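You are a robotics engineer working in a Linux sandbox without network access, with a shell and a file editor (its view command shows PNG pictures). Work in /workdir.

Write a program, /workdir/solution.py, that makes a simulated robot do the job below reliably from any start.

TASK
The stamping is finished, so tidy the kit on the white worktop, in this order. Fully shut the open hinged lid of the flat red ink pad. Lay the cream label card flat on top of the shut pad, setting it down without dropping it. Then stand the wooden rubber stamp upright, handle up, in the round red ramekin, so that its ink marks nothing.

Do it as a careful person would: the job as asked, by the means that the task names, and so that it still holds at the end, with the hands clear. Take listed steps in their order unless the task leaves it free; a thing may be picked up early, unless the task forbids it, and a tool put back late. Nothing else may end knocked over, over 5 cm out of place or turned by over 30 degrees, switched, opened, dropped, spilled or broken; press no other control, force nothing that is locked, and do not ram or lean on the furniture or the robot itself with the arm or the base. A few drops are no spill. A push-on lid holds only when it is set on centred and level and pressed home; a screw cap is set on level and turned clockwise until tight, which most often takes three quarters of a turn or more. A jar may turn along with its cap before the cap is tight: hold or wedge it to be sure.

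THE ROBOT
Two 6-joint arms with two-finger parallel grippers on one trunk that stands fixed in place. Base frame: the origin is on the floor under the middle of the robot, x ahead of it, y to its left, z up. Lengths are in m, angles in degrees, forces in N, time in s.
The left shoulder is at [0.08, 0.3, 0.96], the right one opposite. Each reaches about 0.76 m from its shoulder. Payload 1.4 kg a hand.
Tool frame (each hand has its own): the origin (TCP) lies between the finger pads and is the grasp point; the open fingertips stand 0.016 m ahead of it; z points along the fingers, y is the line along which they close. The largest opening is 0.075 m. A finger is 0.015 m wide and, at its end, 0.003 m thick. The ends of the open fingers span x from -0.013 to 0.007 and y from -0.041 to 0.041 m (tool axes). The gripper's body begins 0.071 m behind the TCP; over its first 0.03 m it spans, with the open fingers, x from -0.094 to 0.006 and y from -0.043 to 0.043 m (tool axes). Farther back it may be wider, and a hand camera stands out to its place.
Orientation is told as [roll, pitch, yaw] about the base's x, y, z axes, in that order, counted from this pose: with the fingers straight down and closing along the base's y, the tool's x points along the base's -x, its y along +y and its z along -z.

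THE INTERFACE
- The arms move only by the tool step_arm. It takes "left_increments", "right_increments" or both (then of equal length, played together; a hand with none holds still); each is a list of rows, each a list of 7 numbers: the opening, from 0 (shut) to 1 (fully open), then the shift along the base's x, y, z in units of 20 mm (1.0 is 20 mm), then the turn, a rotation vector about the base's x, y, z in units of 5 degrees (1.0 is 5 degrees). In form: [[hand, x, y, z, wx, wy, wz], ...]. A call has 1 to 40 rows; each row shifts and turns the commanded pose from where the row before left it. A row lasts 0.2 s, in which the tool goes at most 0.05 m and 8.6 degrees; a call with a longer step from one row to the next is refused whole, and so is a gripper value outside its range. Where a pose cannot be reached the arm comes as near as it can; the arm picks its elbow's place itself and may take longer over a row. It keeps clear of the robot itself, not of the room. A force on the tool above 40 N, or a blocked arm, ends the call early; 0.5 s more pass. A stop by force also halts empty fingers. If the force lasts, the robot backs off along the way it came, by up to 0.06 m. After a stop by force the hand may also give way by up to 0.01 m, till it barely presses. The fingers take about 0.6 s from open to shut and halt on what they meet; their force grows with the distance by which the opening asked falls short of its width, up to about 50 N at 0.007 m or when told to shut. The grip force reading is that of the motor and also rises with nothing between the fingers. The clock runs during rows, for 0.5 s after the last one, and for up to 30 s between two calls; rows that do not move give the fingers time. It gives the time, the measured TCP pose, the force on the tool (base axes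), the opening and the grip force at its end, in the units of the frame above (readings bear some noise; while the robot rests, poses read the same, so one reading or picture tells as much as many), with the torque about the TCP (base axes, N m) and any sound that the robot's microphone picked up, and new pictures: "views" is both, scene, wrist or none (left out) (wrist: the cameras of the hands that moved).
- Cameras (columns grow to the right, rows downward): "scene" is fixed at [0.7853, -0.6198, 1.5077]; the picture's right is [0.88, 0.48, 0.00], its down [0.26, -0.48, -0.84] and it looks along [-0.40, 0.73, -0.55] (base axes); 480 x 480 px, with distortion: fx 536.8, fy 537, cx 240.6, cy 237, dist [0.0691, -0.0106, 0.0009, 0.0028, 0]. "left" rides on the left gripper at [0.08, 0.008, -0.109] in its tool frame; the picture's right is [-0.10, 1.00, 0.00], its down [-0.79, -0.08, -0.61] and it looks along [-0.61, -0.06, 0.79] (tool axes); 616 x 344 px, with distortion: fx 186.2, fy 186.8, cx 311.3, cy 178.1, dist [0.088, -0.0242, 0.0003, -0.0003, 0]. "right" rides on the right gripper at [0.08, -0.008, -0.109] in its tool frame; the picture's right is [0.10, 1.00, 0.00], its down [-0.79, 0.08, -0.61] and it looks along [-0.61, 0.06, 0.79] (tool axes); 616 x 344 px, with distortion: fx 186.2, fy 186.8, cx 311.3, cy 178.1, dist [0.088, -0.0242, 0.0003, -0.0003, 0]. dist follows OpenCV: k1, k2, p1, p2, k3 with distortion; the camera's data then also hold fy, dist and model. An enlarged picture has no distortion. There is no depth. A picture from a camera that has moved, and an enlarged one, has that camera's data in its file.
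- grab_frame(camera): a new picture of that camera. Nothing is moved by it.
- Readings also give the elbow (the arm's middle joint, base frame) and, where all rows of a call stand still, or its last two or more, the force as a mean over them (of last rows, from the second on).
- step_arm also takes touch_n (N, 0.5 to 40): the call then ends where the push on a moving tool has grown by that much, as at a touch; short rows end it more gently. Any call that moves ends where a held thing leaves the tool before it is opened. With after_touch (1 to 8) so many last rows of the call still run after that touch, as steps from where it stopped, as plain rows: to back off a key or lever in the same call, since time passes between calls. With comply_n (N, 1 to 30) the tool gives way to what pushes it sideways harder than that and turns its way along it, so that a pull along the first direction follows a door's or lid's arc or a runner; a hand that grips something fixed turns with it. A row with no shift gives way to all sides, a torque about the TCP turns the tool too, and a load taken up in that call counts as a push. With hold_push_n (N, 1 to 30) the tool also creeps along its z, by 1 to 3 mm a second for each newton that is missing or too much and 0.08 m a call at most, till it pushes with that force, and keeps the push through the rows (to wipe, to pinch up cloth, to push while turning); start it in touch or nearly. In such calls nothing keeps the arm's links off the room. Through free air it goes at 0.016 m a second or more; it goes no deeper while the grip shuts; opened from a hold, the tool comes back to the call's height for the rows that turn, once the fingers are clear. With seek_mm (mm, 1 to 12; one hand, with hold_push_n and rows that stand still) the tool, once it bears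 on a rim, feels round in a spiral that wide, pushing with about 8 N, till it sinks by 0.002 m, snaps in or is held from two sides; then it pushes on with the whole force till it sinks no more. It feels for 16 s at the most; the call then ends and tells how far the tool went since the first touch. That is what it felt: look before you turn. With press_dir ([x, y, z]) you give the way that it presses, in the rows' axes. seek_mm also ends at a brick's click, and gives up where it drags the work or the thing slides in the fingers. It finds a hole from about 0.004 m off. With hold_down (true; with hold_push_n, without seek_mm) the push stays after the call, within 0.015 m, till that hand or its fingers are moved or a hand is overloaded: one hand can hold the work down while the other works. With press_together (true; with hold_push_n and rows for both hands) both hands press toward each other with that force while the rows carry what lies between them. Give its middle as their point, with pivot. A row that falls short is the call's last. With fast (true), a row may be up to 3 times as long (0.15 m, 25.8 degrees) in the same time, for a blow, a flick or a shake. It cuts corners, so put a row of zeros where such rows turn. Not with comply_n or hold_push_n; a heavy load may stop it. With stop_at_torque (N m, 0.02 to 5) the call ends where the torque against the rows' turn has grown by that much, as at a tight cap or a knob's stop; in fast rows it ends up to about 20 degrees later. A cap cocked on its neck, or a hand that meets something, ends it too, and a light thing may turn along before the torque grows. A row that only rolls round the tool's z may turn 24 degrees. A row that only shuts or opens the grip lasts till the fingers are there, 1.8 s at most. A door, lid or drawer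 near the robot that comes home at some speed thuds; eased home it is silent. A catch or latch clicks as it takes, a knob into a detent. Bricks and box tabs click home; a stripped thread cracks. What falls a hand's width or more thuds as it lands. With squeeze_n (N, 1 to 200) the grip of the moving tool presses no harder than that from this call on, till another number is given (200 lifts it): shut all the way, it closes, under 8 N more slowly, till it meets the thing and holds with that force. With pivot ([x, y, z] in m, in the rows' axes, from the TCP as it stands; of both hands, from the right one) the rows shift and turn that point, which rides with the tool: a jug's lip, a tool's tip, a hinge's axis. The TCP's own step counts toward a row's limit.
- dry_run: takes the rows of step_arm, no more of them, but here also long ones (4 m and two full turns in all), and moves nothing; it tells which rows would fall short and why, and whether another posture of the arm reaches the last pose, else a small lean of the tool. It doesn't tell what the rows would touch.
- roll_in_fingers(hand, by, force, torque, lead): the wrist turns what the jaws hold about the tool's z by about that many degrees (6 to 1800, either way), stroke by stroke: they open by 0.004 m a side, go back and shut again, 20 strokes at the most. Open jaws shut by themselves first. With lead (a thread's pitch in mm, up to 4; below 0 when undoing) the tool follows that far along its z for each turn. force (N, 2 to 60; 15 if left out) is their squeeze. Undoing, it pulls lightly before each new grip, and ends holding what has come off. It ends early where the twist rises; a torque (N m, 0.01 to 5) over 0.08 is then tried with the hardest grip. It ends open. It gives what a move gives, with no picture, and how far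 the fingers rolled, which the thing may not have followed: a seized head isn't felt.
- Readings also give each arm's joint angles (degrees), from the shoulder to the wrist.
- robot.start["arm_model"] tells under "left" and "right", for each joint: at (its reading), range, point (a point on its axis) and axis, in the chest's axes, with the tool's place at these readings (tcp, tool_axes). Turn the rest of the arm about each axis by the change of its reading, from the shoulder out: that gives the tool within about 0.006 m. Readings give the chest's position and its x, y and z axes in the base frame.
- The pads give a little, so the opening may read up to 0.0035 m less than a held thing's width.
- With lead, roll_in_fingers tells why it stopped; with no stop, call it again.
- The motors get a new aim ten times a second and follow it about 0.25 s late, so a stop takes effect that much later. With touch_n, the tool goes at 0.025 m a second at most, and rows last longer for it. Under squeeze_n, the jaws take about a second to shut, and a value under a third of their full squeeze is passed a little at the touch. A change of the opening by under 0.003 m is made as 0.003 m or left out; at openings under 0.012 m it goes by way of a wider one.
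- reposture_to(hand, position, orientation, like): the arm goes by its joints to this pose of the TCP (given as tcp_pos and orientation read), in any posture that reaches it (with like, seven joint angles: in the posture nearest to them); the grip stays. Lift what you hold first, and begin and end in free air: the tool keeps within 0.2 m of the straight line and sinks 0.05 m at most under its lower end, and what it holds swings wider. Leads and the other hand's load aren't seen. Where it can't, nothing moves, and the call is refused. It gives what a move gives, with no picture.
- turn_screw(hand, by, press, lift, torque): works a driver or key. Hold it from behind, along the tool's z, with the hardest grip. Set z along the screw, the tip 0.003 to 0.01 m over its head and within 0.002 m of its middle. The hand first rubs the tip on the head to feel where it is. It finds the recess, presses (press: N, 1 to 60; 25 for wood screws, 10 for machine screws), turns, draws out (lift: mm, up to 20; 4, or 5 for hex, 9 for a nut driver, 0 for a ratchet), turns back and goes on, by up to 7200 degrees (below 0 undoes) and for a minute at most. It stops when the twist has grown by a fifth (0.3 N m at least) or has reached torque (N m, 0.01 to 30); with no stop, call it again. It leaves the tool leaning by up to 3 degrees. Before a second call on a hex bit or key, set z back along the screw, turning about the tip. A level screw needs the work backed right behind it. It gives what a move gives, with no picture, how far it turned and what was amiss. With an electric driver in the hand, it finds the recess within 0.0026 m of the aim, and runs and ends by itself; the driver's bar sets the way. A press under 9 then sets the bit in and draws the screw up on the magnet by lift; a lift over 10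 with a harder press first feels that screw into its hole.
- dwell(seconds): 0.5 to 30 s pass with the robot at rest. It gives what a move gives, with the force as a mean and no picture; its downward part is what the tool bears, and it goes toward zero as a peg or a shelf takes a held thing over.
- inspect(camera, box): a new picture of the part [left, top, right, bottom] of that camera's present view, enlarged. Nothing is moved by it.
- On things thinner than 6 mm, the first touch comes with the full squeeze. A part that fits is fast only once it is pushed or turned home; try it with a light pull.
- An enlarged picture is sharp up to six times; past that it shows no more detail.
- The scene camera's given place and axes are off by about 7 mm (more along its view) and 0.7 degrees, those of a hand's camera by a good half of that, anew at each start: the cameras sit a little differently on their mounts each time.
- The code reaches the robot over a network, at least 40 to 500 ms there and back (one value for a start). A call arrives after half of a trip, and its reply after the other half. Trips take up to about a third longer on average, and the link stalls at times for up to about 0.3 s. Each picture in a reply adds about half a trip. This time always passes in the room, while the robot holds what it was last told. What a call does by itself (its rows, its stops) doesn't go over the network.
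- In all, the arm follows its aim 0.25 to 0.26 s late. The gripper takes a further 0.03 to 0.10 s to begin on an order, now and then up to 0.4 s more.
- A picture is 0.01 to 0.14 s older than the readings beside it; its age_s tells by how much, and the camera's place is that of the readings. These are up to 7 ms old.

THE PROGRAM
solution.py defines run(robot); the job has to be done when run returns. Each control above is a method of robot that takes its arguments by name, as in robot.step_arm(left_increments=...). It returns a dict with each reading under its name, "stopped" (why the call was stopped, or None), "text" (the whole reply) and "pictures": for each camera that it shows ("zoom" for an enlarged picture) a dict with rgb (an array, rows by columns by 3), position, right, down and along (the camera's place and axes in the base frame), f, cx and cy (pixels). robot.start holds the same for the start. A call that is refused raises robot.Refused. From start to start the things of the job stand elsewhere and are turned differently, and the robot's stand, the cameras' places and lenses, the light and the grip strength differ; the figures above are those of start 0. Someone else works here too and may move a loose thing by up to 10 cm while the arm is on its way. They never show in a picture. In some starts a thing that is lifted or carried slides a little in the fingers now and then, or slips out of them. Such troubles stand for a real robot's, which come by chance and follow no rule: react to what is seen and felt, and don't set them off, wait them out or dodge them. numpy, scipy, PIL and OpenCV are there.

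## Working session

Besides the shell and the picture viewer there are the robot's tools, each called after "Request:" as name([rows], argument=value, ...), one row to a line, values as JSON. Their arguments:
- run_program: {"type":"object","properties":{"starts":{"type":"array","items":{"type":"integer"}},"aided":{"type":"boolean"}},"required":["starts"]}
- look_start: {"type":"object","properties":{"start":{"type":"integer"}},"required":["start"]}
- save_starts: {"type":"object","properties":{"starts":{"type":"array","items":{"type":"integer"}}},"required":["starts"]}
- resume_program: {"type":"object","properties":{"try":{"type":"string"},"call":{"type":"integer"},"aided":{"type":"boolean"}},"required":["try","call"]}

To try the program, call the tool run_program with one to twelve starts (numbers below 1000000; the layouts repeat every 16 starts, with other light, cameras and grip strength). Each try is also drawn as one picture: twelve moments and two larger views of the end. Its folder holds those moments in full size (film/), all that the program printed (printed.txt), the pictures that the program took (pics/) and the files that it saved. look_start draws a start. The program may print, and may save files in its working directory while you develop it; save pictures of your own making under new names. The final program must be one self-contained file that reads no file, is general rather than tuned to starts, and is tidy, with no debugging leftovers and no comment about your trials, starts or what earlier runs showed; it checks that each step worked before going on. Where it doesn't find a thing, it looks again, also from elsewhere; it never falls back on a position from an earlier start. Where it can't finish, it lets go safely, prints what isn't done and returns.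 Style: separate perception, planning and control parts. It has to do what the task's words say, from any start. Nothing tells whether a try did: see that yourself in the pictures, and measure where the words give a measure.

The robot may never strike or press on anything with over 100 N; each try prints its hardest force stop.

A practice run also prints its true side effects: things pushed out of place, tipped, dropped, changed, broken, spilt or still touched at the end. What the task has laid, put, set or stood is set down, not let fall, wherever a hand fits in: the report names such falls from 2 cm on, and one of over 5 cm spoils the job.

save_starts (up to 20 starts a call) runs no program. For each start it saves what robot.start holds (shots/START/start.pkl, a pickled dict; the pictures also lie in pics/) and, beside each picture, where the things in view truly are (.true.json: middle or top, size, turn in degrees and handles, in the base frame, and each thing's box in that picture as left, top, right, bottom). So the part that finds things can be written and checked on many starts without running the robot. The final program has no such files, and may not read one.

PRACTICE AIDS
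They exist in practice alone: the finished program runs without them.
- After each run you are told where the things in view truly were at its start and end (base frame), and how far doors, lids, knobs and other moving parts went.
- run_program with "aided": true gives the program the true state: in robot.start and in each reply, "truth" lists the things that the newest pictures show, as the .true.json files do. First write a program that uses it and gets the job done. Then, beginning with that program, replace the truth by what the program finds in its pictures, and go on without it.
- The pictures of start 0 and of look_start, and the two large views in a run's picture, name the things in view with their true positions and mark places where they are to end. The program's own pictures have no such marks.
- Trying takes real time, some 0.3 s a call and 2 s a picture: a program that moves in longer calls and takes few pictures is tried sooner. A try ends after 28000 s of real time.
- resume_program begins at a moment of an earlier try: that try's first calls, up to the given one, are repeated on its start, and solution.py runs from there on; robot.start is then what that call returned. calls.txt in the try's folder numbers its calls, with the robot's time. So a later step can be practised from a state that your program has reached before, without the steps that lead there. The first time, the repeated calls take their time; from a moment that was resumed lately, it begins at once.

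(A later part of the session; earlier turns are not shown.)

```bash
cd /workdir; cat src/30_planning.py
```

```text
# ======================================================================================
# Planning: room and reach
# ======================================================================================

class Failed(Exception):
    """A step of the job cannot be done."""


class Interrupted(Exception):
    """A move was stopped before its end."""


@dataclass
class Solid:
    """An obstacle: a box, with its upright edges rounded outward by a radius."""
    pose: np.ndarray
    low: tuple
    high: tuple
    radius: float = 0.0

    def distance(self, points):
        local = apply(inverse(self.pose), points)
        beyond = np.maximum(np.subtract(self.low, local), local - self.high)
        flat = (np.linalg.norm(np.maximum(beyond[:, :2], 0), axis=1)
                + np.minimum(beyond[:, :2].max(1), 0) - self.radius)
        sides = np.c_[flat, beyond[:, 2]]
        return np.linalg.norm(np.maximum(sides, 0), axis=1) + np.minimum(sides.max(1), 0)


# Along a finger: z, its least x and its thickness.
FINGER_SECTIONS = [(0.0167, -0.006, 0.003), (0.010, -0.011, 0.004), (0.003, -0.016, 0.005), (-0.007, -0.024, 0.008),
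                   (-0.021, -0.037, 0.015), (-0.033, -0.055, 0.024), (-0.042, -0.082, 0.029), (-0.056, -0.095, 0.028),
                   (-0.072, -0.095, 0.025)]
# The gripper's body, its motor and the camera on its bracket: x, y, z and radius.
HAND_BALLS = np.array(
    [(x, y, z, 0.008) for x in (-0.086, -0.058, -0.03, -0.002) for y in (-0.035, 0, 0.035) for z in (-0.079, -0.095)]
    + [(-0.044, 0, z, 0.036) for z in (-0.125, -0.15)]
    + [(x, 0, -0.123, 0.01) for x in (0.005, 0.03, 0.055)] + [(0.085, 0, -0.12, 0.019)])
# For each load: the opening that holds it and the clearance that it is carried with.
CARRYING = {"card": (0.001, 0.012), "stamp": (0.03, 0.02)}


@lru_cache
def hand_balls(opening, tips):
    fingers = [(x, sense * (opening / 2 + y), z, 0) for z, least, thickness in FINGER_SECTIONS if tips or z < 0
               for x in np.linspace(least, 0.006, 3 - int(least / 0.03)) for y in (0, thickness) for sense in (-1, 1)]
    return np.vstack([fingers, HAND_BALLS])


FINGERTIPS = hand_balls(0, True)[hand_balls(0, True)[:, 2] > -0.01, :3]
BULK = {"card": np.array([(x, y, 0) for x in np.linspace(-1, 1, 5) for y in (-1, 0, 1)]) * [*CARD_HALF, 0],
        "stamp": np.vstack([box((*-STAMP_HALF, 0), (*STAMP_HALF, 0.017)), lathe((KNOB_RADIUS, 0.066), count=8)])}


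def between(a, b, share):
    """The pose that lies this share of the straight way from a to b."""
    turn = rotation_vector(b[:3, :3] @ a[:3, :3].T)
    return frame(rotation(turn * share) @ a[:3, :3], a[:3, 3] + share * (b[:3, 3] - a[:3, 3]))


def tip_at(point, axes):
    """The tool's pose with the fingertips at a point."""
    return frame(axes, point - axes @ TIP)


def touching(point, axes):
    """The tool's pose with the lowest part of the shut fingertips at a point."""
    tips = FINGERTIPS @ axes.T
    lowest = tips[:, 2].min()
    return frame(axes, point - (*tips[tips[:, 2] < lowest + 0.001, :2].mean(0), lowest))


def lid_solid(belief):
    return Solid(belief.pose("pad") @ lid_frame(belief.angle("pad")),
                 (-PAD_HALF[0], -LID_LENGTH, 0), (PAD_HALF[0], 0, LID_THICKNESS))


class Space:
    """What an arm can reach and how much room it has there."""

    def __init__(self, belief, side, ignored=()):
        self.belief, self.side, self.arm = belief, side, belief.arms[side]
        self.solids = [solid for name in ("edge", "pad", "lid", "ramekin", "stamp", "other hand")
                       if name not in ignored for solid in self.solids_of(name)]

    def solids_of(self, name):
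        belief = self.belief
        if name == "other hand":
            return [Solid(WATCH_POSES[SIDES[self.side == "left"]], (-0.05, 0, -0.22), (0.06, 0, 0.02), 0.05)]
        if name == "edge":
            edge = belief.pose("edge") if "edge" in belief.things else standing((0.32, 0, 0), 0)
            return [Solid(edge, (0, -2, -1), (2, 2, 0)), Solid(edge, (FREE_DEPTH, -2, 0), (2, 2, 0.035))]
        thing = "pad" if name == "lid" else name
        if thing not in belief.things or belief.holder(thing):
            return []
        pose = belief.pose(thing)
        if name == "pad":
            return [Solid(pose, (*-PAD_HALF, 0), (*PAD_HALF, 0.014))]
        if name == "lid":
            return [lid_solid(belief)]
        if name == "ramekin":
            return [Solid(pose, (0, 0, 0), (0, 0, RAMEKIN_HEIGHT), RAMEKIN_RADIUS)]
        return [Solid(pose, (*-STAMP_HALF, 0), (*STAMP_HALF, 0.02)),
                Solid(pose, (0, 0, 0), (0, 0, KNOB_HEIGHT + KNOB_RADIUS), KNOB_RADIUS)]

    def distance(self, points):
        return np.min([solid.distance(points) for solid in self.solids], axis=0)

    def joints(self, pose):
        return self.arm.joints(self.belief.reading_for(self.side, pose))

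    def room(self, pose, joints, opening, tips=True):
        """Clearance as a share of what is wanted: little at the fingertips, more farther up."""
        balls = hand_balls(opening, tips)
        _, _, elbow, knuckle, wrist, _ = self.arm.chain(joints)[1] - UP * NOMINAL_WORKTOP
        points = np.vstack([apply(pose, balls[:, :3]), wrist, np.linspace(knuckle, elbow, 4)])
        radii = np.r_[balls[:, 3], np.full(5, 0.042)]
        wanted = np.r_[np.clip(0.2 * (TIP[2] - balls[:, 2]), 0.008, 0.025), np.full(5, 0.03)]
        return ((self.distance(points) - radii) / wanted).min()

    def ease(self, poses, opening, tips=True):
        """Up to 2 for poses with plenty of reach and room; far below 0 where either is lacking."""
        reach, room = 1.0, 1.0
        for pose in poses:
            joints = self.joints(pose)
            reach = min(reach, (self.arm.margin(joints) - 3) / 20)
            if reach < 0:
                return -np.inf
            room = min(room, self.room(pose, joints, opening, tips))
            if room < 0.25:
                return -np.inf
        return reach + room

    def way(self, goal, opening):
        """Joint waypoints that take the empty hand to a pose, lifting it as far as the way needs."""
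        start, end = self.arm.joints(self.belief.readings[self.side]), self.joints(goal)

        def room(waypoints):
            steps = [a + (b - a) * share for a, b in zip([start, *waypoints], waypoints)
                     for share in np.linspace(0, 1, int(abs(b - a).max() / 2.5) + 2)[1:]]
            return min(self.room(self.belief.hand(self.side, self.arm.pose(q)), q, opening) for q in steps)

        wanted, best = min(1.5, 0.9 * room([start]), 0.9 * self.room(goal, end, opening)), (-np.inf, None)
        for lift in (0, 6, 12, 20, 30):
            raised = np.array([0, -lift, 0, 0, 0, 0])
            waypoints = [start + raised, end + raised, end] if lift else [end]
            best = max(best, (room(waypoints), waypoints), key=lambda way: way[0])
            if best[0] >= wanted:
                break
        return best[1]

    def way_with(self, load, grip, start, goal):
        """The lowest poses above start and goal between which a held thing can be carried, or None."""
        bulk, (opening, clearance) = apply(grip, BULK[load]), CARRYING[load]
        for height in np.arange(0.031, 0.125, 0.0125):
            ends = [shifted(pose, UP * (height - apply(pose, bulk)[:, 2].min())) for pose in (start, goal)]
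            way = [between(*ends, share) for share in np.linspace(0, 1, 11)]
            if (self.distance(np.vstack([apply(pose, bulk) for pose in way])).min() > clearance
                    and self.ease(way, opening) > 0.6):
                return ends
        return None


# ======================================================================================
# Planning: the moves of the job
# ======================================================================================

HOVER = 0.05
DRAG_REACH = 0.61
PINCH_LEAN, PINCH_OPENING = 70, 0.071
STAND_OFF = 0.038  # how far short of the pinch the lower finger sinks past the card's overhang
LAY_LEANS = (55, 62, 70)
CARD_INSIDE = 0.008
CARD_LEEWAY = np.array([0.02, 0.022])

# Poses from which a hand looks over the worktop: side, place, azimuth, lean, roll.
WATCH_POSES = {"left": frame(tool_axes(-8, 45), (0.31, 0.31, 0.27)),
               "right": frame(tool_axes(30, 47), (0.30, -0.20, 0.27))}
LOOKOUTS = [(side, frame(tool_axes(*posture), place)) for side, place, posture in [
    ("left", (0.34, 0.27, 0.21), (-10, 33, 0)),
    ("left", (0.46, 0.14, 0.19), (-25, 45, -85)),
    ("left", (0.47, 0.26, 0.19), (-5, 45, 70)),
    ("right", (0.33, -0.04, 0.19), (45, 38, 0)),
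    ("right", (0.43, 0.02, 0.18), (42, 52, 70)),
    ("left", (0.52, 0.20, 0.17), (-15, 50, 0)),
]]


@dataclass
class Posture:
    side: str
    axes: np.ndarray


def postures(belief, place, leans, rolls=(0,), swings=(0, -25, 25, -50, 50)):
    """Ways to point either hand at a place, each with how far it departs from the plainest."""
    for side, lean, roll, swing in product(SIDES, leans, rolls, swings):
        azimuth = bearing(place - belief.arms[side].foot) + swing
        cost = abs(swing) / 150 + abs(roll) / 300 + abs(lean - leans[0]) / 60
        yield Posture(side, tool_axes(azimuth, lean, roll)), cost


def best_of(rated, what):
    score, choice = max(rated, key=lambda pair: pair[0], default=(-np.inf, None))
    if score == -np.inf:
        raise Failed(f"no hand has the reach and the room to {what}")
    return choice


def spaces(belief, ignored=()):
    return {side: Space(belief, side, ignored) for side in SIDES}


def beside(point, outward, distances, axes):
    """Poses with the shut fingertips down at a point's height and at distances outward of it."""
    pose = touching(point, axes)
    tips = apply(pose, FINGERTIPS)
    front = ((tips[tips[:, 2] < PAD_HEIGHT + 0.002] - point) @ outward).min()
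    return [shifted(pose, outward * (distance - front)) for distance in distances]


def plan_push(belief, name, stroke):
    """A posture in which to push a thing between the two poses that a function gives for the tool's axes."""
    before, after = spaces(belief), spaces(belief, ("pad", "lid") if name == "pad" else ())

    def rate(posture):
        start, end = stroke(posture.axes)
        return min(before[posture.side].ease([shifted(start, UP * HOVER), start], 0, tips=False),
                   after[posture.side].ease([end], 0, tips=False))

    choices = postures(belief, belief.place(name), (40, 30, 50, 60), (0, -60, 60))
    return best_of(((rate(posture) - cost, posture) for posture, cost in choices), "push the " + name)


# ---- the lid

def lid_sweep(belief, axes):
    """Poses that bring the fingertips over the open lid, down behind it and then along its arc.

    They go behind its middle, or round one of its ends if the hand then fits in much closer.
    """
    pad, angle, lid = belief.pose("pad"), belief.angle("pad"), lid_solid(belief)

    def behind(turn, along, gap):
        return tip_at(apply(pad @ lid_frame(turn), (along, 0.013 - LID_LENGTH, LID_THICKNESS + gap)), axes)

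    spots = product((0, -0.038, 0.038), np.arange(0.012, 0.05, 0.003))
    for along, gap in sorted(spots, key=lambda spot: 0.4 * abs(spot[0]) + spot[1]):
        ready = behind(angle, along, gap)
        if lid.distance(apply(ready, hand_balls(0, True)[:, :3])).min() > 0.009:
            break
    arc = [behind(turn, along, 0.002) for turn in np.linspace(angle, min(30, angle - 10), 6)]
    return [shifted(ready, UP * 0.04 - axes[:, 2] * 0.035), shifted(ready, UP * 0.022), ready, *arc]


def plan_lid_sweep(belief):
    whole, lidless = spaces(belief), spaces(belief, ("lid",))

    def rate(posture):
        poses = lid_sweep(belief, posture.axes)
        return min(whole[posture.side].ease(poses[:3], 0), lidless[posture.side].ease(poses[4::2], 0))

    choices = postures(belief, belief.place("pad"), (45, 35, 55, 62, 70), (0, -60, 60))
    return best_of(((rate(posture) - cost, posture) for posture, cost in choices), "push the lid")


def lid_catch(belief):
    """Where to press the lid home: near its free edge, above the tray."""
    return apply(belief.pose("pad") @ lid_frame(belief.angle("pad")), (0, 0.018 - LID_LENGTH, LID_THICKNESS))


def lid_top(belief):
    return belief.place("pad") + UP * PAD_HEIGHT


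def touches(belief, points, leans, rolls):
    """Rated postures in which the shut fingertips come down on the first point and slide through the others."""
    space = spaces(belief)
    for posture, cost in postures(belief, np.mean(points, axis=0), leans, rolls):
        poses = [touching(point, posture.axes) for point in points]
        poses += [shifted(pose, UP * HOVER) for pose in (poses[0], poses[-1])]
        yield space[posture.side].ease(poses, 0, tips=False) - cost, posture


def plan_lid_press(belief):
    return best_of(touches(belief, [lid_catch(belief)], (40, 30, 50, 60), (0, -60, 60)), "press the lid")


def pad_return(belief, shove, axes):
    """Poses between which the shut fingertips push square on one side of the pad, undoing most of a shove."""
    pad = belief.pose("pad")
    along = shove @ pad[:3, :2]
    axis = np.argmax(abs(along))
    return beside(pad[:3, 3] + UP * 0.006, pad[:3, axis] * np.sign(along[axis]),
                  PAD_HALF[axis] + np.array([0.012, 0.022 - abs(along[axis])]), axes)


# ---- the card on the worktop

def card_inside_edge(belief):
    """How far the card's middle lies within the worktop's front edge, and how far it juts out."""
    card = inverse(belief.pose("edge")) @ belief.pose("card")
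    return card[0, 3], -apply(card, BULK["card"])[:, 0].min()


def card_can_be_pinched(belief):
    inside, overhang = card_inside_edge(belief)
    return inside < CARD_INSIDE + 0.003 + max(0, (overhang + inside - 0.033) / 2)


def card_touch(belief):
    """Where to press on the card: past its middle, so that the worktop bears the finger to the end, if in reach."""
    spot = belief.place("card") + AHEAD * 0.012 + UP * 0.001
    distance = min(np.linalg.norm((spot - arm.foot)[:2]) for arm in belief.arms.values())
    return spot - AHEAD * np.clip(distance - DRAG_REACH, 0, 0.028)


def card_drag(belief):
    """As much of the card's route as the fingertips can cover before they creep off it."""
    route, left = [np.zeros(3)], 0.09 + 4 * (card_touch(belief) - belief.place("card"))[0]
    for goal in card_route(belief):
        leg = np.linalg.norm(goal - route[-1])
        if left > 0.005:
            route.append(route[-1] + (goal - route[-1]) * min(1, left / max(leg, 1e-6)))
        left -= leg
    return route[1:]


def plan_card_drag(belief):
    """The hand is not rolled, so that the ends of both pads bear on the card."""
    spots = [card_touch(belief) + shift for shift in (0, *card_drag(belief))]
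    return best_of(touches(belief, spots, (40, 35, 30, 44, 47, 50), (0,)), "slide the card")


def card_route(belief):
    """Shifts, from where it lies, that slide the card to the front edge past the other things."""
    card, edge = belief.pose("card"), belief.pose("edge")
    outward = (CARD_INSIDE - card_inside_edge(belief)[0]) * edge[:3, 0]
    space, corners = Space(belief, "left", ("edge", "other hand")), apply(card, BULK["card"])
    cloth = SEARCH_AREA[belief.pink_votes >= 2][::3]

    def clearance(shift):
        to_cloth = np.linalg.norm(corners[:, None] + shift - cloth, axis=2).min(initial=1) - 0.018
        return min(space.distance(corners + shift).min(), to_cloth, 0.02)

    def rate(route):
        gaps = [clearance(a + (b - a) * share) for a, b in zip([0 * outward, *route], route)
                for share in np.linspace(0, 1, 9)[1:]]
        length = np.linalg.norm(np.diff([0 * outward, *route], axis=0), axis=1).sum()
        return min(gaps) + np.mean(gaps) - 0.1 * length

    routes = [[outward]]
    for aside in np.outer([0.015, 0.03, 0.05, 0.075, 0.1, 0.13], [-1, 1]).ravel():
        routes += [[outward + aside * edge[:3, 1]], [aside * edge[:3, 1], outward + aside * edge[:3, 1]]]
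    return max(routes if np.linalg.norm(outward) > 0.015 else routes[:1], key=rate)


def level(axes):
    """The level direction in which the fingers point."""
    return heading(bearing(axes[:, 2]))


def card_pinch(belief, axes):
    """The tool's pose to pinch the card's overhang, the card's pose in the shut fingers and its depth in them.

    The fingers slope, so the rising lower one lifts the card's near end while its far end stays down.
    """
    card, edge, forward = belief.pose("card"), belief.pose("edge"), level(axes)
    inside, slope = card_inside_edge(belief)[0], np.radians(90 - PINCH_LEAN)
    near = (CARD_HALF / np.maximum(abs(forward @ card[:3, :2]), 1e-6)).min()
    far = (BULK["card"] @ card[:3, :3].T @ forward).max()
    skew = forward @ edge[:3, 0]
    depth = min(0.02, near - 0.012, near - (inside + 0.0045 + 0.006 * np.sqrt(1 - skew**2)) / skew)
    tip_height = (far + near - depth) * np.sin(slope)
    tip = card[:3, 3] + forward * (depth - near + tip_height * np.tan(slope)) + UP * tip_height
    lifted = rotation(np.cross(UP, forward) * (90 - PINCH_LEAN)) @ card[:3, :3]
    pose = tip_at(tip, axes)
    return pose, inverse(pose) @ frame(lifted, tip + axes[:, 2] * (near - depth)), depth


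def card_drawn_in(belief, pinch):
    """The pinching tool's pose, moved over the worktop as far as the things there allow."""
    space = Space(belief, "left", ("edge", "other hand"))
    free = space.distance(apply(belief.pose("card"), BULK["card"])).min()
    return shifted(pinch, level(pinch[:3, :3]) * np.clip(free - 0.01, 0, 0.03))


def plan_card_pinch(belief):
    """A posture to pinch the card in, such that the same hand can carry it to the pad and lay it well."""
    space, rated = spaces(belief), []
    for side, roll, azimuth in product(SIDES, (-90, 90), (0, -15, 15, -30, 30, -40, 40)):
        axes = tool_axes(azimuth, PINCH_LEAN, roll)
        pinch, grip, depth = card_pinch(belief, axes)
        taking = space[side].ease([pinch, shifted(pinch, -level(axes) * STAND_OFF)], PINCH_OPENING, tips=False)
        if depth > 0.009 and taking > 0:
            putting = best_put(space[side], "card", grip, pinch)[0]
            merit = min(taking, 1.4) + putting + min(depth / 0.018, 1) - abs(azimuth) / 100
            rated.append((merit, Posture(side, axes)))
    return best_of(rated, "carry the card to the pad")


# ---- the card on the pad

def card_lay(axes, grip, place):
    """Poses that lay the held card with its middle on a place, and the opening at the second.

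    At the first the card's far end touches down. At the second the lower fingertip, and the card's
    near end with it, has sunk to just above the surface.
    """
    held = frame(axes) @ grip
    corners = apply(held, BULK["card"])
    foot, flatten = corners[corners[:, 2].argmin()], righting(held)
    origin = place - foot - flatten @ (held[:3, 3] - foot)
    sunk = origin + foot + flatten @ (axes @ TIP - foot) + UP * 0.007 - level(axes) * 0.003
    downward = -axes[:, 1] * np.sign(axes[2, 1])
    opening = min(0.06, 2 * (sunk - origin - axes @ TIP) @ downward)
    return frame(axes, origin), tip_at(sunk - downward * opening / 2, axes), opening


def card_release(belief, sunk, opening):
    """Poses that draw the lower finger from under the card, past the pad's rim, down and away."""
    back, pad = -level(sunk[:3, :3]), Solid(belief.pose("pad"), (*-PAD_HALF, -1), (*PAD_HALF, 1))
    tips = apply(sunk, hand_balls(opening, True)[:, :3])
    tips = tips[tips[:, 2] < PAD_HEIGHT + 0.015]
    way = next(way for way in np.arange(0.016, 0.2, 0.002) if pad.distance(tips + back * way).min() > 0.003)
    dipped = shifted(sunk, back * (way + 0.004) - UP * 0.014)
    return [shifted(sunk, back * way), dipped, shifted(dipped, back * 0.015),
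            shifted(dipped, back * 0.02 + UP * HOVER)]


def card_puts(space, grip, start):
    """Axes to lay the held card with, rated by reach, room, steepness and how it lines up with the pad."""
    belief = space.belief
    roll = max((-90, 90), key=lambda roll: tool_axes(0, PINCH_LEAN, roll)[2, 1] * start[2, 1])
    for lean, askew in product(LAY_LEANS, (0, -6, 6, -12, 12, -20, 20, -30, 30, -45, 45, -65, 65, 90)):
        held = frame(tool_axes(0, lean, roll)) @ grip
        aligned = yaw_of(belief.pose("pad")) - yaw_of(frame(righting(held)) @ held)
        lay, sunk, opening = card_lay(tool_axes(wrapped(aligned + askew, 180), lean, roll), grip, lid_top(belief))
        ease = space.ease([lay], 0, tips=False)
        if ease > 0:
            ease = min(ease, space.ease([sunk, *card_release(belief, sunk, opening)[1:]], opening, tips=False))
            yield min(ease, 1.7) - abs(askew) / 40 - (lean - LAY_LEANS[0]) / 30, lay


def card_off_centre(belief):
    """Where the card's middle lies along and across the lid, or None if it does not lie on it."""
    offset = apply(inverse(belief.pose("pad")), belief.place("card"))
    on_lid = offset[2] > 0.8 * PAD_HEIGHT and (abs(offset[:2]) < PAD_HALF).all()
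    return offset[:2] if on_lid and not belief.holder("card") else None


def card_nudge(belief, axes):
    """Poses between which the shut fingertips push the card's jutting edge back over the lid."""
    pad, offset = belief.pose("pad"), card_off_centre(belief)
    axis = np.argmax(abs(offset) - CARD_LEEWAY)
    outward = pad[:3, axis] * np.sign(offset[axis])
    extent = (BULK["card"] @ belief.pose("card")[:3, :3].T @ outward).max()
    near = (CARD_HALF / np.maximum(abs(outward @ belief.pose("card")[:3, :2]), 1e-6)).min()
    return beside(belief.place("card") - UP * 0.008, outward,
                  (extent + 0.008, max(PAD_HALF[axis] + 0.001, near) - abs(offset[axis])), axes)


# ---- the stamp

def stamp_grasp(belief, axes):
    """The tool's pose with the knob between the pads, a little high so that it has room to sag."""
    knob = apply(belief.pose("stamp"), UP * KNOB_HEIGHT)
    return frame(axes, knob - UP * 0.004 * (knob[2] > 0.04))


def stamp_set(axes, grip, place):
    """The tool's pose, turned as little as need be from the axes, with the held stamp standing on a place."""
    axes = righting(frame(axes) @ grip) @ axes
    return frame(axes, place - axes @ grip[:3, 3])


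def ramekin_floor(belief):
    return belief.place("ramekin") + UP * RAMEKIN_FLOOR


def stamp_puts(space, grip, start):
    """Poses to stand the held stamp in the ramekin with, rated by reach and room."""
    floor = ramekin_floor(space.belief)
    axes = stamp_set(start[:3, :3], grip, floor)[:3, :3]
    for swing in (0, -25, 25, -50, 50):
        turn = bearing(floor - space.arm.foot) + swing - bearing(axes[:, 2])
        down = stamp_set(rotation(UP * turn) @ axes, grip, floor)
        yield space.ease([down, stamp_released(down)], 0.05, tips=False) - abs(swing) / 150, down


def stamp_released(pose):
    return shifted(pose, UP * 0.015 - pose[:3, 2] * 0.06)


def plan_stamp_grasp(belief):
    space, rated = spaces(belief, ("stamp",)), []
    for posture, cost in postures(belief, belief.place("stamp"), (45, 35, 55, 62)):
        grasp = stamp_grasp(belief, posture.axes)
        taking = space[posture.side].ease([grasp, shifted(grasp, -grasp[:3, 2] * 0.06)], FULL_OPENING)
        if taking > 0:
            putting = best_put(space[posture.side], "stamp", inverse(grasp) @ belief.pose("stamp"), grasp)[0]
            rated.append((min(taking, putting) - cost, posture))
    return best_of(rated, "move the stamp into the ramekin")


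# ---- carrying

def best_put(space, load, grip, start):
    """The rating of the best pose to put a held thing down with, that pose and the way to it."""
    puts = (card_puts if load == "card" else stamp_puts)(space, grip, start)
    for rating, goal in sorted(puts, key=lambda put: -put[0])[:6]:
        way = space.way_with(load, grip, start, goal) if rating > -np.inf else None
        if way:
            return rating, goal, way
    return -np.inf, None, None
```

```bash
cd /workdir; cat src/40_control.py
```

```text
# ======================================================================================
# Control
# ======================================================================================

JOINT_STIFFNESS = np.array([80, 80, 80, 10, 10, 10])  # N m per radian
USUAL_LAG = np.array([0.2, 0.55, 0.5, 0.4, 0.3, 0.3])  # degrees that a moving joint trails its command
LARGEST_LAG = 2.2


class Arm:
    """Moves one soft arm: it leads each joint by the lag that it has shown and by the load that it is to bear."""

    def __init__(self, robot, belief, side):
        self.robot, self.belief, self.side, self.model = robot, belief, side, belief.arms[side]
        self.opening, self.width, self.clicked = FULL_OPENING, FULL_OPENING, False
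        self.lag = np.array([-USUAL_LAG, USUAL_LAG])
        self.reply = robot.start
        self._start_afresh()

    @property
    def pose(self):
        return self.belief.hand(self.side)

    @property
    def tip(self):
        return apply(self.pose, TIP)

    @property
    def aimed(self):
        return self.belief.hand(self.side, self.model.pose(self.target))

    def _start_afresh(self):
        """Take the present reading for the robot's command, which is not known at first or after a stop."""
        self.command, self.target, self.lead = self.belief.readings[self.side], self._read_joints(), np.zeros(6)
        self.command_known = False

    def _restate_command(self):
        """Give the robot the command outright, so that later rows start from a known pose."""
        orientation = Rotation.from_matrix(self.command[:3, :3] @ FINGERS_DOWN).as_euler("xyz", degrees=True)
        with suppress(self.robot.Refused):
            self._take_reply(self.robot.reposture_to(
                hand=self.side, position=self.command[:3, 3].tolist(), orientation=orientation.tolist(),
                like=self.reply[self.side + "_joint angles"]))
            self.command_known = True

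    def _take_reply(self, reply):
        for side in SIDES:
            self.belief.moved_to(side, read_pose(reply, side))
        self.reply, self.width = reply, reply[self.side + "_grip_width"]
        self.clicked |= "click" in str(reply.get("heard"))
        if reply["stopped"] or any("out of reach" in key for key in reply):
            self._start_afresh()
            raise Interrupted(reply["stopped"] or "the arm fell short")

    def _read_joints(self):
        return self.model.joints(self.belief.readings[self.side])

    def _joints_for(self, pose):
        return self.model.joints(self.belief.reading_for(self.side, pose))

    def _aim(self, joints, push=0.0):
        """The joint command that brings the arm to these angles with the tips pushing down so hard."""
        self.lead = np.clip(self.lead + 2 * (joints - self.target), *self.lag)
        self.target = joints
        tool, points, ways = self.model.chain(joints)
        torques = (np.cross(apply(tool, TIP) - points, -UP * push) * ways).sum(1)
        aim = joints + self.lead + np.degrees(torques / JOINT_STIFFNESS)
        return np.clip(aim, self.model.low - (0, 0, 6, 0, 0, 0) + 1, self.model.high - 1)

    def _play(self, aims, openings=None, **options):
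        """Send joint commands as rows, split where a step would be too long."""
        rows = []
        for aim, opening in zip(aims, [self.opening] * len(aims) if openings is None else openings):
            goal = self.model.pose(aim)
            shift = goal[:3, 3] - self.command[:3, 3]
            turn = rotation_vector(goal[:3, :3] @ self.command[:3, :3].T)
            count = int(max(np.linalg.norm(shift) / 0.04, np.linalg.norm(turn) / 8)) + 1
            rows += [np.r_[opening / FULL_OPENING, shift / count / 0.02, turn / count / 5].tolist()] * count
            self.command, self.opening = goal, opening
        for first in range(0, len(rows), 40):
            self._take_reply(self.robot.step_arm(**{self.side + "_increments": rows[first:first + 40]}, **options))

    def _play_free(self, targets):
        """Move through free air and learn how far each joint trails in the direction that it last went."""
        before, aims = self._read_joints(), [self._aim(joints) for joints in targets]
        self._play(aims + aims[-1:])
        if not self.command_known:
            return self._restate_command()
        now = self._read_joints()
        trail = np.clip(aims[-1] - now, -LARGEST_LAG, LARGEST_LAG)
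        went = np.array([before - now, now - before]) > 0.15
        self.lag += 0.6 * (trail - self.lag) * (went & np.isclose(self.lead, self.lag))
        self.lag = np.array([np.min([*self.lag, trail], axis=0), np.max([*self.lag, trail], axis=0)])

    def _line(self, start, goal, step):
        distance, turn = gap_between(start, goal)
        count = int(max(distance / step, turn / min(7, 400 * step))) + 1
        return [self._joints_for(between(start, goal, k / count)) for k in range(1, count + 1)]

    def _lines(self, poses, step):
        return [joints for ends in zip([self.aimed, *poses], poses) for joints in self._line(*ends, step)]

    def travel(self, goal, opening):
        """Take the empty hand to a pose through free air; the fingers shut before the way or open after it."""
        if opening < self.opening:
            self.grip(opening)
        targets = [self.target]
        for waypoint in Space(self.belief, self.side).way(goal, self.opening):
            distance, turn = gap_between(self.model.pose(targets[-1]), self.model.pose(waypoint))
            count = int(max(distance / 0.03, turn / 7, abs(waypoint - targets[-1]).max() / 6)) + 1
            targets += list(np.linspace(targets[-1], waypoint, count + 1)[1:])
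        self._play_free(targets[1:])
        if opening > self.opening:
            self.grip(opening)

    def glide(self, *poses, step=0.015):
        """Move through poses on straight lines in free air, so far a row."""
        self._play_free(self._lines(poses, step))

    def brush(self, *poses, step=0.006):
        """Move through poses on straight lines where the hand may touch something."""
        aims = [self._aim(joints) for joints in self._lines(poses, step)]
        self._play(aims + aims[-1:])

    def settle(self, pose, step=0.015, tolerance=0.0015):
        """Move to a pose and lead the joints on till the readings agree with it."""
        self.glide(pose, step=step)
        for _ in range(5):
            distance, turn = gap_between(self.pose, pose)
            if distance < tolerance and turn < 0.8:
                break
            error = self.target - self._read_joints()
            self.lead = np.select([error < -0.06, error > 0.06], list(self.lag), self.lead)
            self._play_free([self.target])

    def grip(self, opening, rows=1, toward=None, **options):
        """Open or shut the fingers over so many rows, moving toward a pose meanwhile if one is given."""
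        start, shares = self.aimed, np.r_[np.linspace(0, 1, rows + 1)[1:], 1, 1]
        aims = [self._aim(self.target if toward is None else self._joints_for(between(start, toward, share)))
                for share in shares]
        self._play(aims, np.interp(shares, (0, 1), (min(self.opening, self.width), opening)), **options)

    def wait(self, seconds):
        self._play([self._aim(self.target)] * int(seconds * 5))

    def press(self, pose, force):
        """Bring the fingertips to a pose close by and push down there."""
        joints = self._joints_for(pose)
        self._play([self._aim(joints, force * share) for share in (0.4, 0.8, 1, 1)])

    def slide(self, shift, force, tolerance=0.0015):
        """Draw the pressing fingertips along a level shift; returns how far they went."""
        start, wanted = self.tip, shift
        for _ in range(6):
            aims = [self._aim(joints, force) for joints in self._lines([shifted(self.aimed, wanted)], 0.008)]
            self._play(aims + aims[-1:])
            wanted = (start + shift - self.tip) * (1, 1, 0)
            if np.linalg.norm(wanted) < tolerance:
                break
            wanted *= min(0.8, 0.02 / np.linalg.norm(wanted))
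        return (self.tip - start) * (1, 1, 0)

    def lift_off(self, height):
        """Take the load off without moving the fingertips, then raise them."""
        self.target, self.lead = self._read_joints(), np.zeros(6)
        self.glide(shifted(self.pose, UP * height), step=0.01)
```

```bash
cd /workdir; cat src/50_job.py
```

```text
# ======================================================================================
# The job
# ======================================================================================

ATTEMPTS = 4
PRESS_FORCES = (3, 6, 9, 12, 16, 20, 25, 30)
DRAG_FORCE = 5
PAD_LEEWAY = 0.04  # how far the pad may be left from where the hand found it
STAMP_SQUEEZE = 30
LEAST_WIDTH = {"card": 0.0002, "stamp": 0.012}


class Job:
    def __init__(self, robot):
        self.eyes = Eyes(robot)
        self.belief = self.eyes.belief
        self.arms = {side: Arm(robot, self.belief, side) for side in SIDES}
        self.arm = self.arms["left"]
        self.taken_from, self.drag_force, self.pad_shove = None, DRAG_FORCE, np.zeros(3)
        self.alarms, self.unseen = Counter(), set()

    @property
    def idle_side(self):
        return SIDES[self.arm.side == "left"]

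    @property
    def load(self):
        return next((name for name in BULK if self.belief.holder(name)), None)

    def use(self, side):
        """Hand the work to one arm; the other withdraws to where it watches."""
        if side != self.arm.side:
            self.withdraw()
            self.arm = self.arms[side]
        return self.arm

    def withdraw(self):
        self.arm.travel(WATCH_POSES[self.arm.side], FULL_OPENING)

    def stand_back(self):
        """Put down what is held and withdraw."""
        with suppress(Interrupted):
            if self.load:
                self.let_go()
            self.withdraw()

    def persist(self, step, done, tries, complaint):
        """Repeat a step till it has had its effect; get clear after a stop and look anew at a dead end."""
        dead_ends = 0
        for _ in range(tries):
            if done():
                return
            try:
                step()
            except Interrupted as reason:
                print(f"A move was stopped: {reason}")
                self.get_clear()
            except Failed as reason:
                dead_ends += 1
                if dead_ends > 2:
                    raise
                print(f"Looking anew: {reason}")
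                self.stand_back()
                self.survey()
        if not done():
            raise Failed(complaint)

    def get_clear(self):
        with suppress(Interrupted):
            self.arm.lift_off(0.02)
        if self.load:
            self.still_holds()

    # ---- looking

    def look_from(self, side, pose):
        """Take an open hand to a pose to look from, or as near to it as the arm gets."""
        with suppress(Interrupted):
            self.use(side).travel(pose, FULL_OPENING)
            self.eyes.measure_fingers(side)

    def survey(self):
        """Raise the hands and look until everything has been found."""
        for side, arm in self.arms.items():
            with suppress(Interrupted):
                if arm.tip[2] < 0.08:
                    arm.glide(shifted(arm.pose, (-0.025, 0, 0.09 - arm.tip[2])), step=0.03)
                arm.travel(WATCH_POSES[side], FULL_OPENING)
            self.eyes.measure_fingers(side)
        everything, seen = (*THINGS, "edge"), set()
        for camera in ("scene", *SIDES):
            seen |= self.eyes.look(camera, everything)
        for count, (side, pose) in enumerate(LOOKOUTS, 1):
            self.look_from(side, pose)
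            seen |= self.eyes.look(side, everything)
            self.eyes.forget(self.eyes.moved)
            self.eyes.moved.clear()
            missing = {name for name in everything if not self.eyes.sure_of(name)}
            if count >= 2 and not missing:
                return
        if missing - seen:
            raise Failed("could not find: " + ", ".join(sorted(missing - seen)))

    def overview(self):
        """Refresh where everything stands, with the cameras that are not at work."""
        middle = np.mean([self.belief.place(name) for name in THINGS], axis=0)
        self.eyes.look("scene", doubted=THINGS)
        self.eyes.zoom(self.idle_side, middle, doubted=THINGS, half_width=0.2)

    def glance(self, *names, witnesses=1):
        """Look with the working hand, then with the other cameras till enough have seen each thing.

        Returns the things that none saw. A thing seen in its place is not sought by the next camera;
        one seen elsewhere takes a witness more.
        """
        place, seen = np.mean([self.belief.place(name) for name in names], axis=0), Counter()
        self.eyes.moved.clear()
        for camera in (self.arm.side, "scene", self.idle_side):
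            seen.update(self.eyes.zoom(camera, place, [n for n in names if not seen[n] or n in self.eyes.moved]))
            if all(seen[name] >= max(1, witnesses + (name in self.eyes.moved)) for name in names):
                break
        return [name for name in names if not seen[name]]

    def find(self, *names, witnesses=1):
        """Look at things until they are seen at rest, if need be from elsewhere and all over the worktop."""
        misses = 0
        for _ in range(len(LOOKOUTS) + ATTEMPTS):
            missing = self.glance(*names, witnesses=witnesses)
            if not missing:
                if not self.eyes.moved & set(names):
                    return
                self.arm.wait(1)
                witnesses = 0
                continue
            if misses == len(LOOKOUTS):
                break
            if misses:
                self.eyes.forget(missing)
            if self.load:
                self.arm.glide(shifted(self.arm.pose, UP * 0.02 - level(self.arm.pose[:3, :3]) * 0.01))
            else:
                self.look_from(*LOOKOUTS[misses])
            self.eyes.look(self.arm.side, missing)
            misses += 1
        raise Failed("lost sight of the " + " and the ".join(names))

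    def still_there(self, name, leeway=0.008):
        """A last look before touching a thing. One that no camera sees from here is doubted only once."""
        before, alarms = self.belief.pose(name), self.alarms[name]
        if self.glance(name):
            self.unseen ^= {name}
            return name not in self.unseen
        gone = self.belief.has_left(name, before, leeway + 0.002 * alarms, 8 + alarms)
        self.alarms[name] += gone
        self.unseen.discard(name)
        return not gone

    def approach(self, names, plan, hover, opening):
        """Plan, take the hand to the plan's hover pose and look; gives no posture if things were elsewhere."""
        self.overview()
        posture = plan()
        goal = hover(posture.axes)
        self.use(posture.side).travel(goal, opening)
        before = [self.belief.pose(name) for name in names]
        self.find(*names)
        if any(self.belief.has_left(name, pose, 0.015, 10) for name, pose in zip(names, before)):
            return None
        if self.arm.side != posture.side or gap_between(self.arm.pose, goal)[0] > 0.025:
            self.use(posture.side).travel(goal, opening)
        return posture.axes

    # ---- pushing and carrying

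    def push(self, name, start, end):
        """Lower the shut fingertips beside a thing, push it with them and lift them off."""
        self.arm.settle(start, step=0.01)
        self.arm.brush(end, step=0.003)
        self.arm.glide(start, shifted(start, UP * HOVER), step=0.01)
        self.belief.expect(name, shifted(self.belief.pose(name), 0.6 * (end - start)[:3, 3]))

    def take(self, name, grip=None):
        """Note that the fingers have shut on a thing, as it stood or in the given grip; tells whether they did."""
        self.taken_from = self.belief.place(name) * (1, 1, 0)
        if grip is None:
            self.belief.hand_over(name, self.arm.side)
        else:
            self.belief.expect(name, self.arm.pose @ grip, holder=self.arm.side)
        return self.still_holds()

    def still_holds(self):
        """Tell by the fingers' width whether the load is there; if it is not, find where it lies."""
        name, arm = self.load, self.arm
        if arm.width > LEAST_WIDTH[name]:
            return True
        pose = self.belief.pose(name)
        print(f"The {name} is not in the fingers.")
        self.belief.expect(name, standing((*pose[:2, 3], 0), yaw_of(pose)))
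        arm.grip(0.045, squeeze_n=200)
        arm.glide(shifted(arm.pose, -arm.pose[:3, 2] * 0.045), shifted(arm.pose, UP * 0.04 - arm.pose[:3, 2] * 0.06))
        self.find(name)
        return False

    def bring(self, target, start):
        """Carry the load to above its target and look; gives the pose to put it down with, unless things changed."""
        belief, name = self.belief, self.load
        _, goal, way = best_put(Space(belief, self.arm.side), name, belief.grip(name), start)
        if way is None:
            raise Failed(f"the hand has not the reach and the room to bring the {name} to the {target}")
        self.arm.glide(way[0], step=0.008)
        self.arm.glide(way[1])
        if not self.still_holds():
            return None
        before = belief.pose(target)
        self.find(target)
        return None if belief.has_left(target, before, 0.015, 10) else goal

    def let_go(self):
        """Put the load back down where it was taken from."""
        belief, arm, name = self.belief, self.arm, self.load
        axes, grip = arm.pose[:3, :3], belief.grip(name)
        if name == "card":
            down, sunk, opening = card_lay(axes, grip, self.taken_from + AHEAD * 0.03)
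        else:
            down = sunk = stamp_set(axes, grip, self.taken_from)
            opening = 0.055
        arm.glide(*Space(belief, arm.side).way_with(name, grip, arm.pose, down) or [arm.pose])
        arm.settle(down, step=0.006)
        belief.expect(name, belief.pose(name))
        arm.grip(opening, rows=8, toward=sunk, squeeze_n=200)
        away = shifted(sunk, -level(axes) * 0.04)
        arm.glide(away, shifted(away, UP * HOVER), step=0.008)

    # ---- step 1: the lid

    def pad_is_shut(self):
        return self.belief.things["pad"].angle == 0

    @contextmanager
    def pushing_pad(self):
        """Add up how far the pad goes while the hand is on it."""
        before = self.belief.place("pad")
        yield
        self.pad_shove += (self.belief.place("pad") - before) * (1, 1, 0)

    def shut_pad(self):
        self.persist(lambda: self.tip_lid() if self.belief.angle("pad") > 20 else self.press_lid(),
                     self.pad_is_shut, 3 * ATTEMPTS, "the lid does not stay shut")
        try:
            self.persist(self.return_pad, lambda: np.linalg.norm(self.pad_shove) < PAD_LEEWAY, ATTEMPTS, "it stays off")
        except Failed as reason:
            print(f"Not done: push the pad back to its place ({reason}).")

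    def tip_lid(self):
        """Push the lid from behind until it falls."""
        belief = self.belief
        axes = self.approach(["pad"], lambda: plan_lid_sweep(belief), lambda axes: lid_sweep(belief, axes)[0], 0)
        if axes is None:
            return
        _, over, ready, *arc = lid_sweep(belief, axes)
        for pose in (over, ready):
            self.arm.glide(pose)
            if not self.still_there("pad"):
                self.arm.glide(shifted(pose, UP * 0.035), step=0.035)
                return self.find("pad")
        with self.pushing_pad():
            self.arm.brush(*arc, step=0.008)
            belief.expect("pad", belief.pose("pad"), 4)
            self.arm.glide(shifted(arc[-1], UP * 0.035), step=0.035)
            self.find("pad")

    def press_lid(self):
        """Press the lid harder and harder until its catch clicks, and see that it is then down."""
        belief = self.belief
        axes = self.approach(["pad"], lambda: plan_lid_press(belief),
                             lambda axes: touching(lid_catch(belief) + UP * HOVER, axes), 0)
        if axes is None or belief.angle("pad") > 20:
            return
        arm, forces = self.arm, list(PRESS_FORCES)
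        pose = touching(lid_catch(belief) - UP * 0.001, axes)
        arm.settle(shifted(pose, UP * 0.006), tolerance=0.0025)
        if not self.still_there("pad", 0.011):
            arm.lift_off(HOVER)
            return self.find("pad")
        with self.pushing_pad():
            with suppress(Interrupted):
                while forces and not arm.clicked and arm.pose[2, 3] > pose[2, 3] - 0.013:
                    arm.press(pose, forces.pop(0))
            arm.lift_off(HOVER)
            belief.expect("pad", belief.pose("pad"), 1)
            self.find("pad")
        if arm.clicked and belief.angle("pad") < 5 or not forces and belief.angle("pad") < 1.8:
            belief.expect("pad", belief.pose("pad"), 0)
        arm.clicked = False

    def return_pad(self):
        """Push the shut pad back toward its place after it has shifted under the hand."""
        stroke = partial(pad_return, self.belief, self.pad_shove)
        axes = self.approach(["pad"], lambda: plan_push(self.belief, "pad", stroke),
                             lambda axes: shifted(stroke(axes)[0], UP * HOVER), 0)
        if axes is not None:
            with self.pushing_pad():
                self.push("pad", *stroke(axes))
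                self.find("pad")

    # ---- step 2: the card

    def card_is_laid(self, leeway=CARD_LEEWAY):
        offset = card_off_centre(self.belief)
        return offset is not None and (abs(offset) < leeway).all()

    def lay_card(self):
        nudges = []

        def step():
            if self.load:
                self.put_card(self.arm.pose)
            elif card_off_centre(self.belief) is not None:
                nudges.append(self.nudge_card())
            elif card_can_be_pinched(self.belief):
                self.pinch_card()
            else:
                self.drag_card()

        self.persist(step, lambda: self.card_is_laid(CARD_LEEWAY + 0.003 * len(nudges)),
                     6 * ATTEMPTS, "the card does not come to lie on the pad")

    def drag_card(self):
        """Slide the card under the shut fingertips toward the worktop's edge."""
        belief = self.belief
        axes = self.approach(["card"], lambda: plan_card_drag(belief),
                             lambda axes: touching(card_touch(belief) + UP * HOVER, axes), 0)
        if axes is None:
            return
        arm, start, route, gone = self.arm, belief.place("card"), card_drag(belief), np.zeros(3)
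        arm.settle(touching(card_touch(belief) + UP * 0.005, axes), tolerance=0.0025)
        arm.press(touching(card_touch(belief), axes), self.drag_force)
        for shift in route if self.still_there("card") else []:
            gone += arm.slide(shift - gone, self.drag_force)
        arm.lift_off(HOVER)
        belief.expect("card", shifted(belief.pose("card"), 0.9 * gone))
        self.find("card")
        followed, way = np.linalg.norm(belief.place("card") - start), np.linalg.norm(gone)
        if followed < 0.15 * way - 0.003 and self.drag_force == 2 * DRAG_FORCE:
            raise Failed("the card does not slide")
        if followed < 0.6 * way - 0.003:
            self.drag_force = min(self.drag_force + 2, 2 * DRAG_FORCE)

    def pinch_card(self):
        """Take the card by its overhang."""
        belief = self.belief
        axes = self.approach(
            ["card"], lambda: plan_card_pinch(belief),
            lambda axes: shifted(card_pinch(belief, axes)[0], UP * 0.07 - level(axes) * STAND_OFF), PINCH_OPENING)
        if axes is None or not card_can_be_pinched(belief):
            return
        pinch, grip, _ = card_pinch(belief, axes)
        drawn_in = card_drawn_in(belief, pinch)
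        self.arm.settle(shifted(pinch, -level(axes) * STAND_OFF), tolerance=0.005)
        self.arm.settle(shifted(pinch, -level(axes) * 0.008), step=0.008, tolerance=0.0025)
        self.arm.settle(pinch, step=0.004)
        self.arm.grip(0, rows=8)
        if self.take("card", grip):
            self.put_card(drawn_in)

    def put_card(self, start):
        """Set the card's far end on the lid, lower its near end on the opening finger and draw that away."""
        belief, arm = self.belief, self.arm
        goal = self.bring("pad", start)
        if goal is None:
            return
        belief.unsettle("card")
        for camera in ("scene", self.idle_side):
            self.eyes.zoom(camera, belief.place("card"), ["card"], half_width=0.1)
        lay, sunk, opening = card_lay(goal[:3, :3], belief.grip("card"), lid_top(belief))
        arm.settle(shifted(lay, UP * 0.007), step=0.008, tolerance=0.002)
        if not (self.still_holds() and self.still_there("pad")):
            return
        arm.brush(shifted(lay, UP * 0.001), step=0.003)
        card = frame(righting(belief.pose("card"))) @ belief.pose("card")
        belief.expect("card", standing(lid_top(belief), yaw_of(card)))
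        arm.grip(opening, rows=10, toward=sunk)
        arm.brush(*card_release(belief, sunk, opening), step=0.005)
        self.find("card", "pad", witnesses=2)

    def nudge_card(self):
        """Push a card that juts out over the lid's rim back onto it."""
        stroke = partial(card_nudge, self.belief)
        axes = self.approach(["card", "pad"], lambda: plan_push(self.belief, "card", stroke),
                             lambda axes: shifted(stroke(axes)[0], UP * HOVER), 0)
        if axes is not None and card_off_centre(self.belief) is not None and not self.card_is_laid():
            self.push("card", *stroke(axes))
            self.find("card", "pad", witnesses=2)

    # ---- step 3: the stamp

    def stamp_is_home(self):
        stamp = self.belief.pose("stamp")
        offset = stamp[:3, 3] - ramekin_floor(self.belief)
        return not self.load and np.linalg.norm(offset) < 0.016 and tilt_of(stamp) < 10

    def stand_stamp(self):
        self.persist(lambda: self.put_stamp() if self.load else self.grasp_stamp(),
                     self.stamp_is_home, 4 * ATTEMPTS, "the stamp does not come to stand in the ramekin")

    def grasp_stamp(self):
        """Take the stamp by its knob."""
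        belief = self.belief

        def short_of(axes, distance):
            return shifted(stamp_grasp(belief, axes), -axes[:, 2] * distance)

        axes = self.approach(["stamp"], lambda: plan_stamp_grasp(belief),
                             lambda axes: short_of(axes, 0.065), FULL_OPENING)
        if axes is None:
            return
        self.arm.settle(short_of(axes, 0.012), step=0.01, tolerance=0.003)
        if not self.still_there("stamp"):
            self.arm.glide(short_of(axes, 0.065))
            return
        self.arm.settle(short_of(axes, 0), step=0.006)
        self.arm.grip(0.04)
        self.arm.grip(0, rows=4, squeeze_n=STAMP_SQUEEZE)
        self.take("stamp")

    def put_stamp(self):
        """Centre the stamp by sight just above the ramekin's rim, lower it straight by stages and let go."""
        belief, arm = self.belief, self.arm
        goal = self.bring("ramekin", arm.pose)
        if goal is None:
            return

        def above(height):
            return frame(goal[:3, :3], ramekin_floor(belief) + UP * height - goal[:3, :3] @ belief.grip("stamp")[:3, 3])

        def in_line(leeway, witnesses=1):
            if not self.still_holds():
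                return False
            self.glance("stamp", "ramekin", witnesses=witnesses)
            offset = belief.place("stamp") - belief.place("ramekin")
            return np.linalg.norm(offset[:2]) < leeway and tilt_of(belief.pose("stamp")) < 7

        arm.settle(above(0.056), step=0.008, tolerance=0.003)
        if not in_line(0.012, witnesses=3):
            return
        for height, leeway in ((0.046, 0.004), (0.028, 0.007), (0.008, 0.009)):
            arm.settle(above(height), step=0.006, tolerance=0.002)
            if not in_line(leeway):
                return
        arm.brush(shifted(arm.aimed, -UP * 0.01), step=0.003)
        belief.expect("stamp", standing((*belief.place("stamp")[:2], RAMEKIN_FLOOR), yaw_of(belief.pose("stamp"))))
        arm.grip(0.055, rows=4, squeeze_n=200)
        arm.glide(stamp_released(arm.pose), step=0.01)
        self.find("stamp", "ramekin", witnesses=3)

    # ---- the end

    def review(self):
        """Withdraw and look at the result; redo what has not held."""
        for _ in range(ATTEMPTS):
            self.withdraw()
            self.overview()
            self.find("pad", "card")
            self.find("stamp", "ramekin")
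            if self.card_is_laid(CARD_LEEWAY + 0.006) and self.stamp_is_home():
                return self.withdraw()
            self.lay_card()
            self.stand_stamp()
        raise Failed("the things do not stay where they were put")


def run(robot):
    job = Job(robot)
    steps = [("find the things", job.survey), ("shut the ink pad", job.shut_pad),
             ("lay the card on the pad", job.lay_card), ("stand the stamp in the ramekin", job.stand_stamp),
             ("see that it all holds", job.review)]
    for done, (_, step) in enumerate(steps):
        try:
            step()
        except Exception as reason:
            print(f"Not done: {'; '.join(words for words, _ in steps[done:])} ({reason}).")
            return job.stand_back()
    print("Done: the pad is shut, the card lies on it and the stamp stands in the ramekin.")
```

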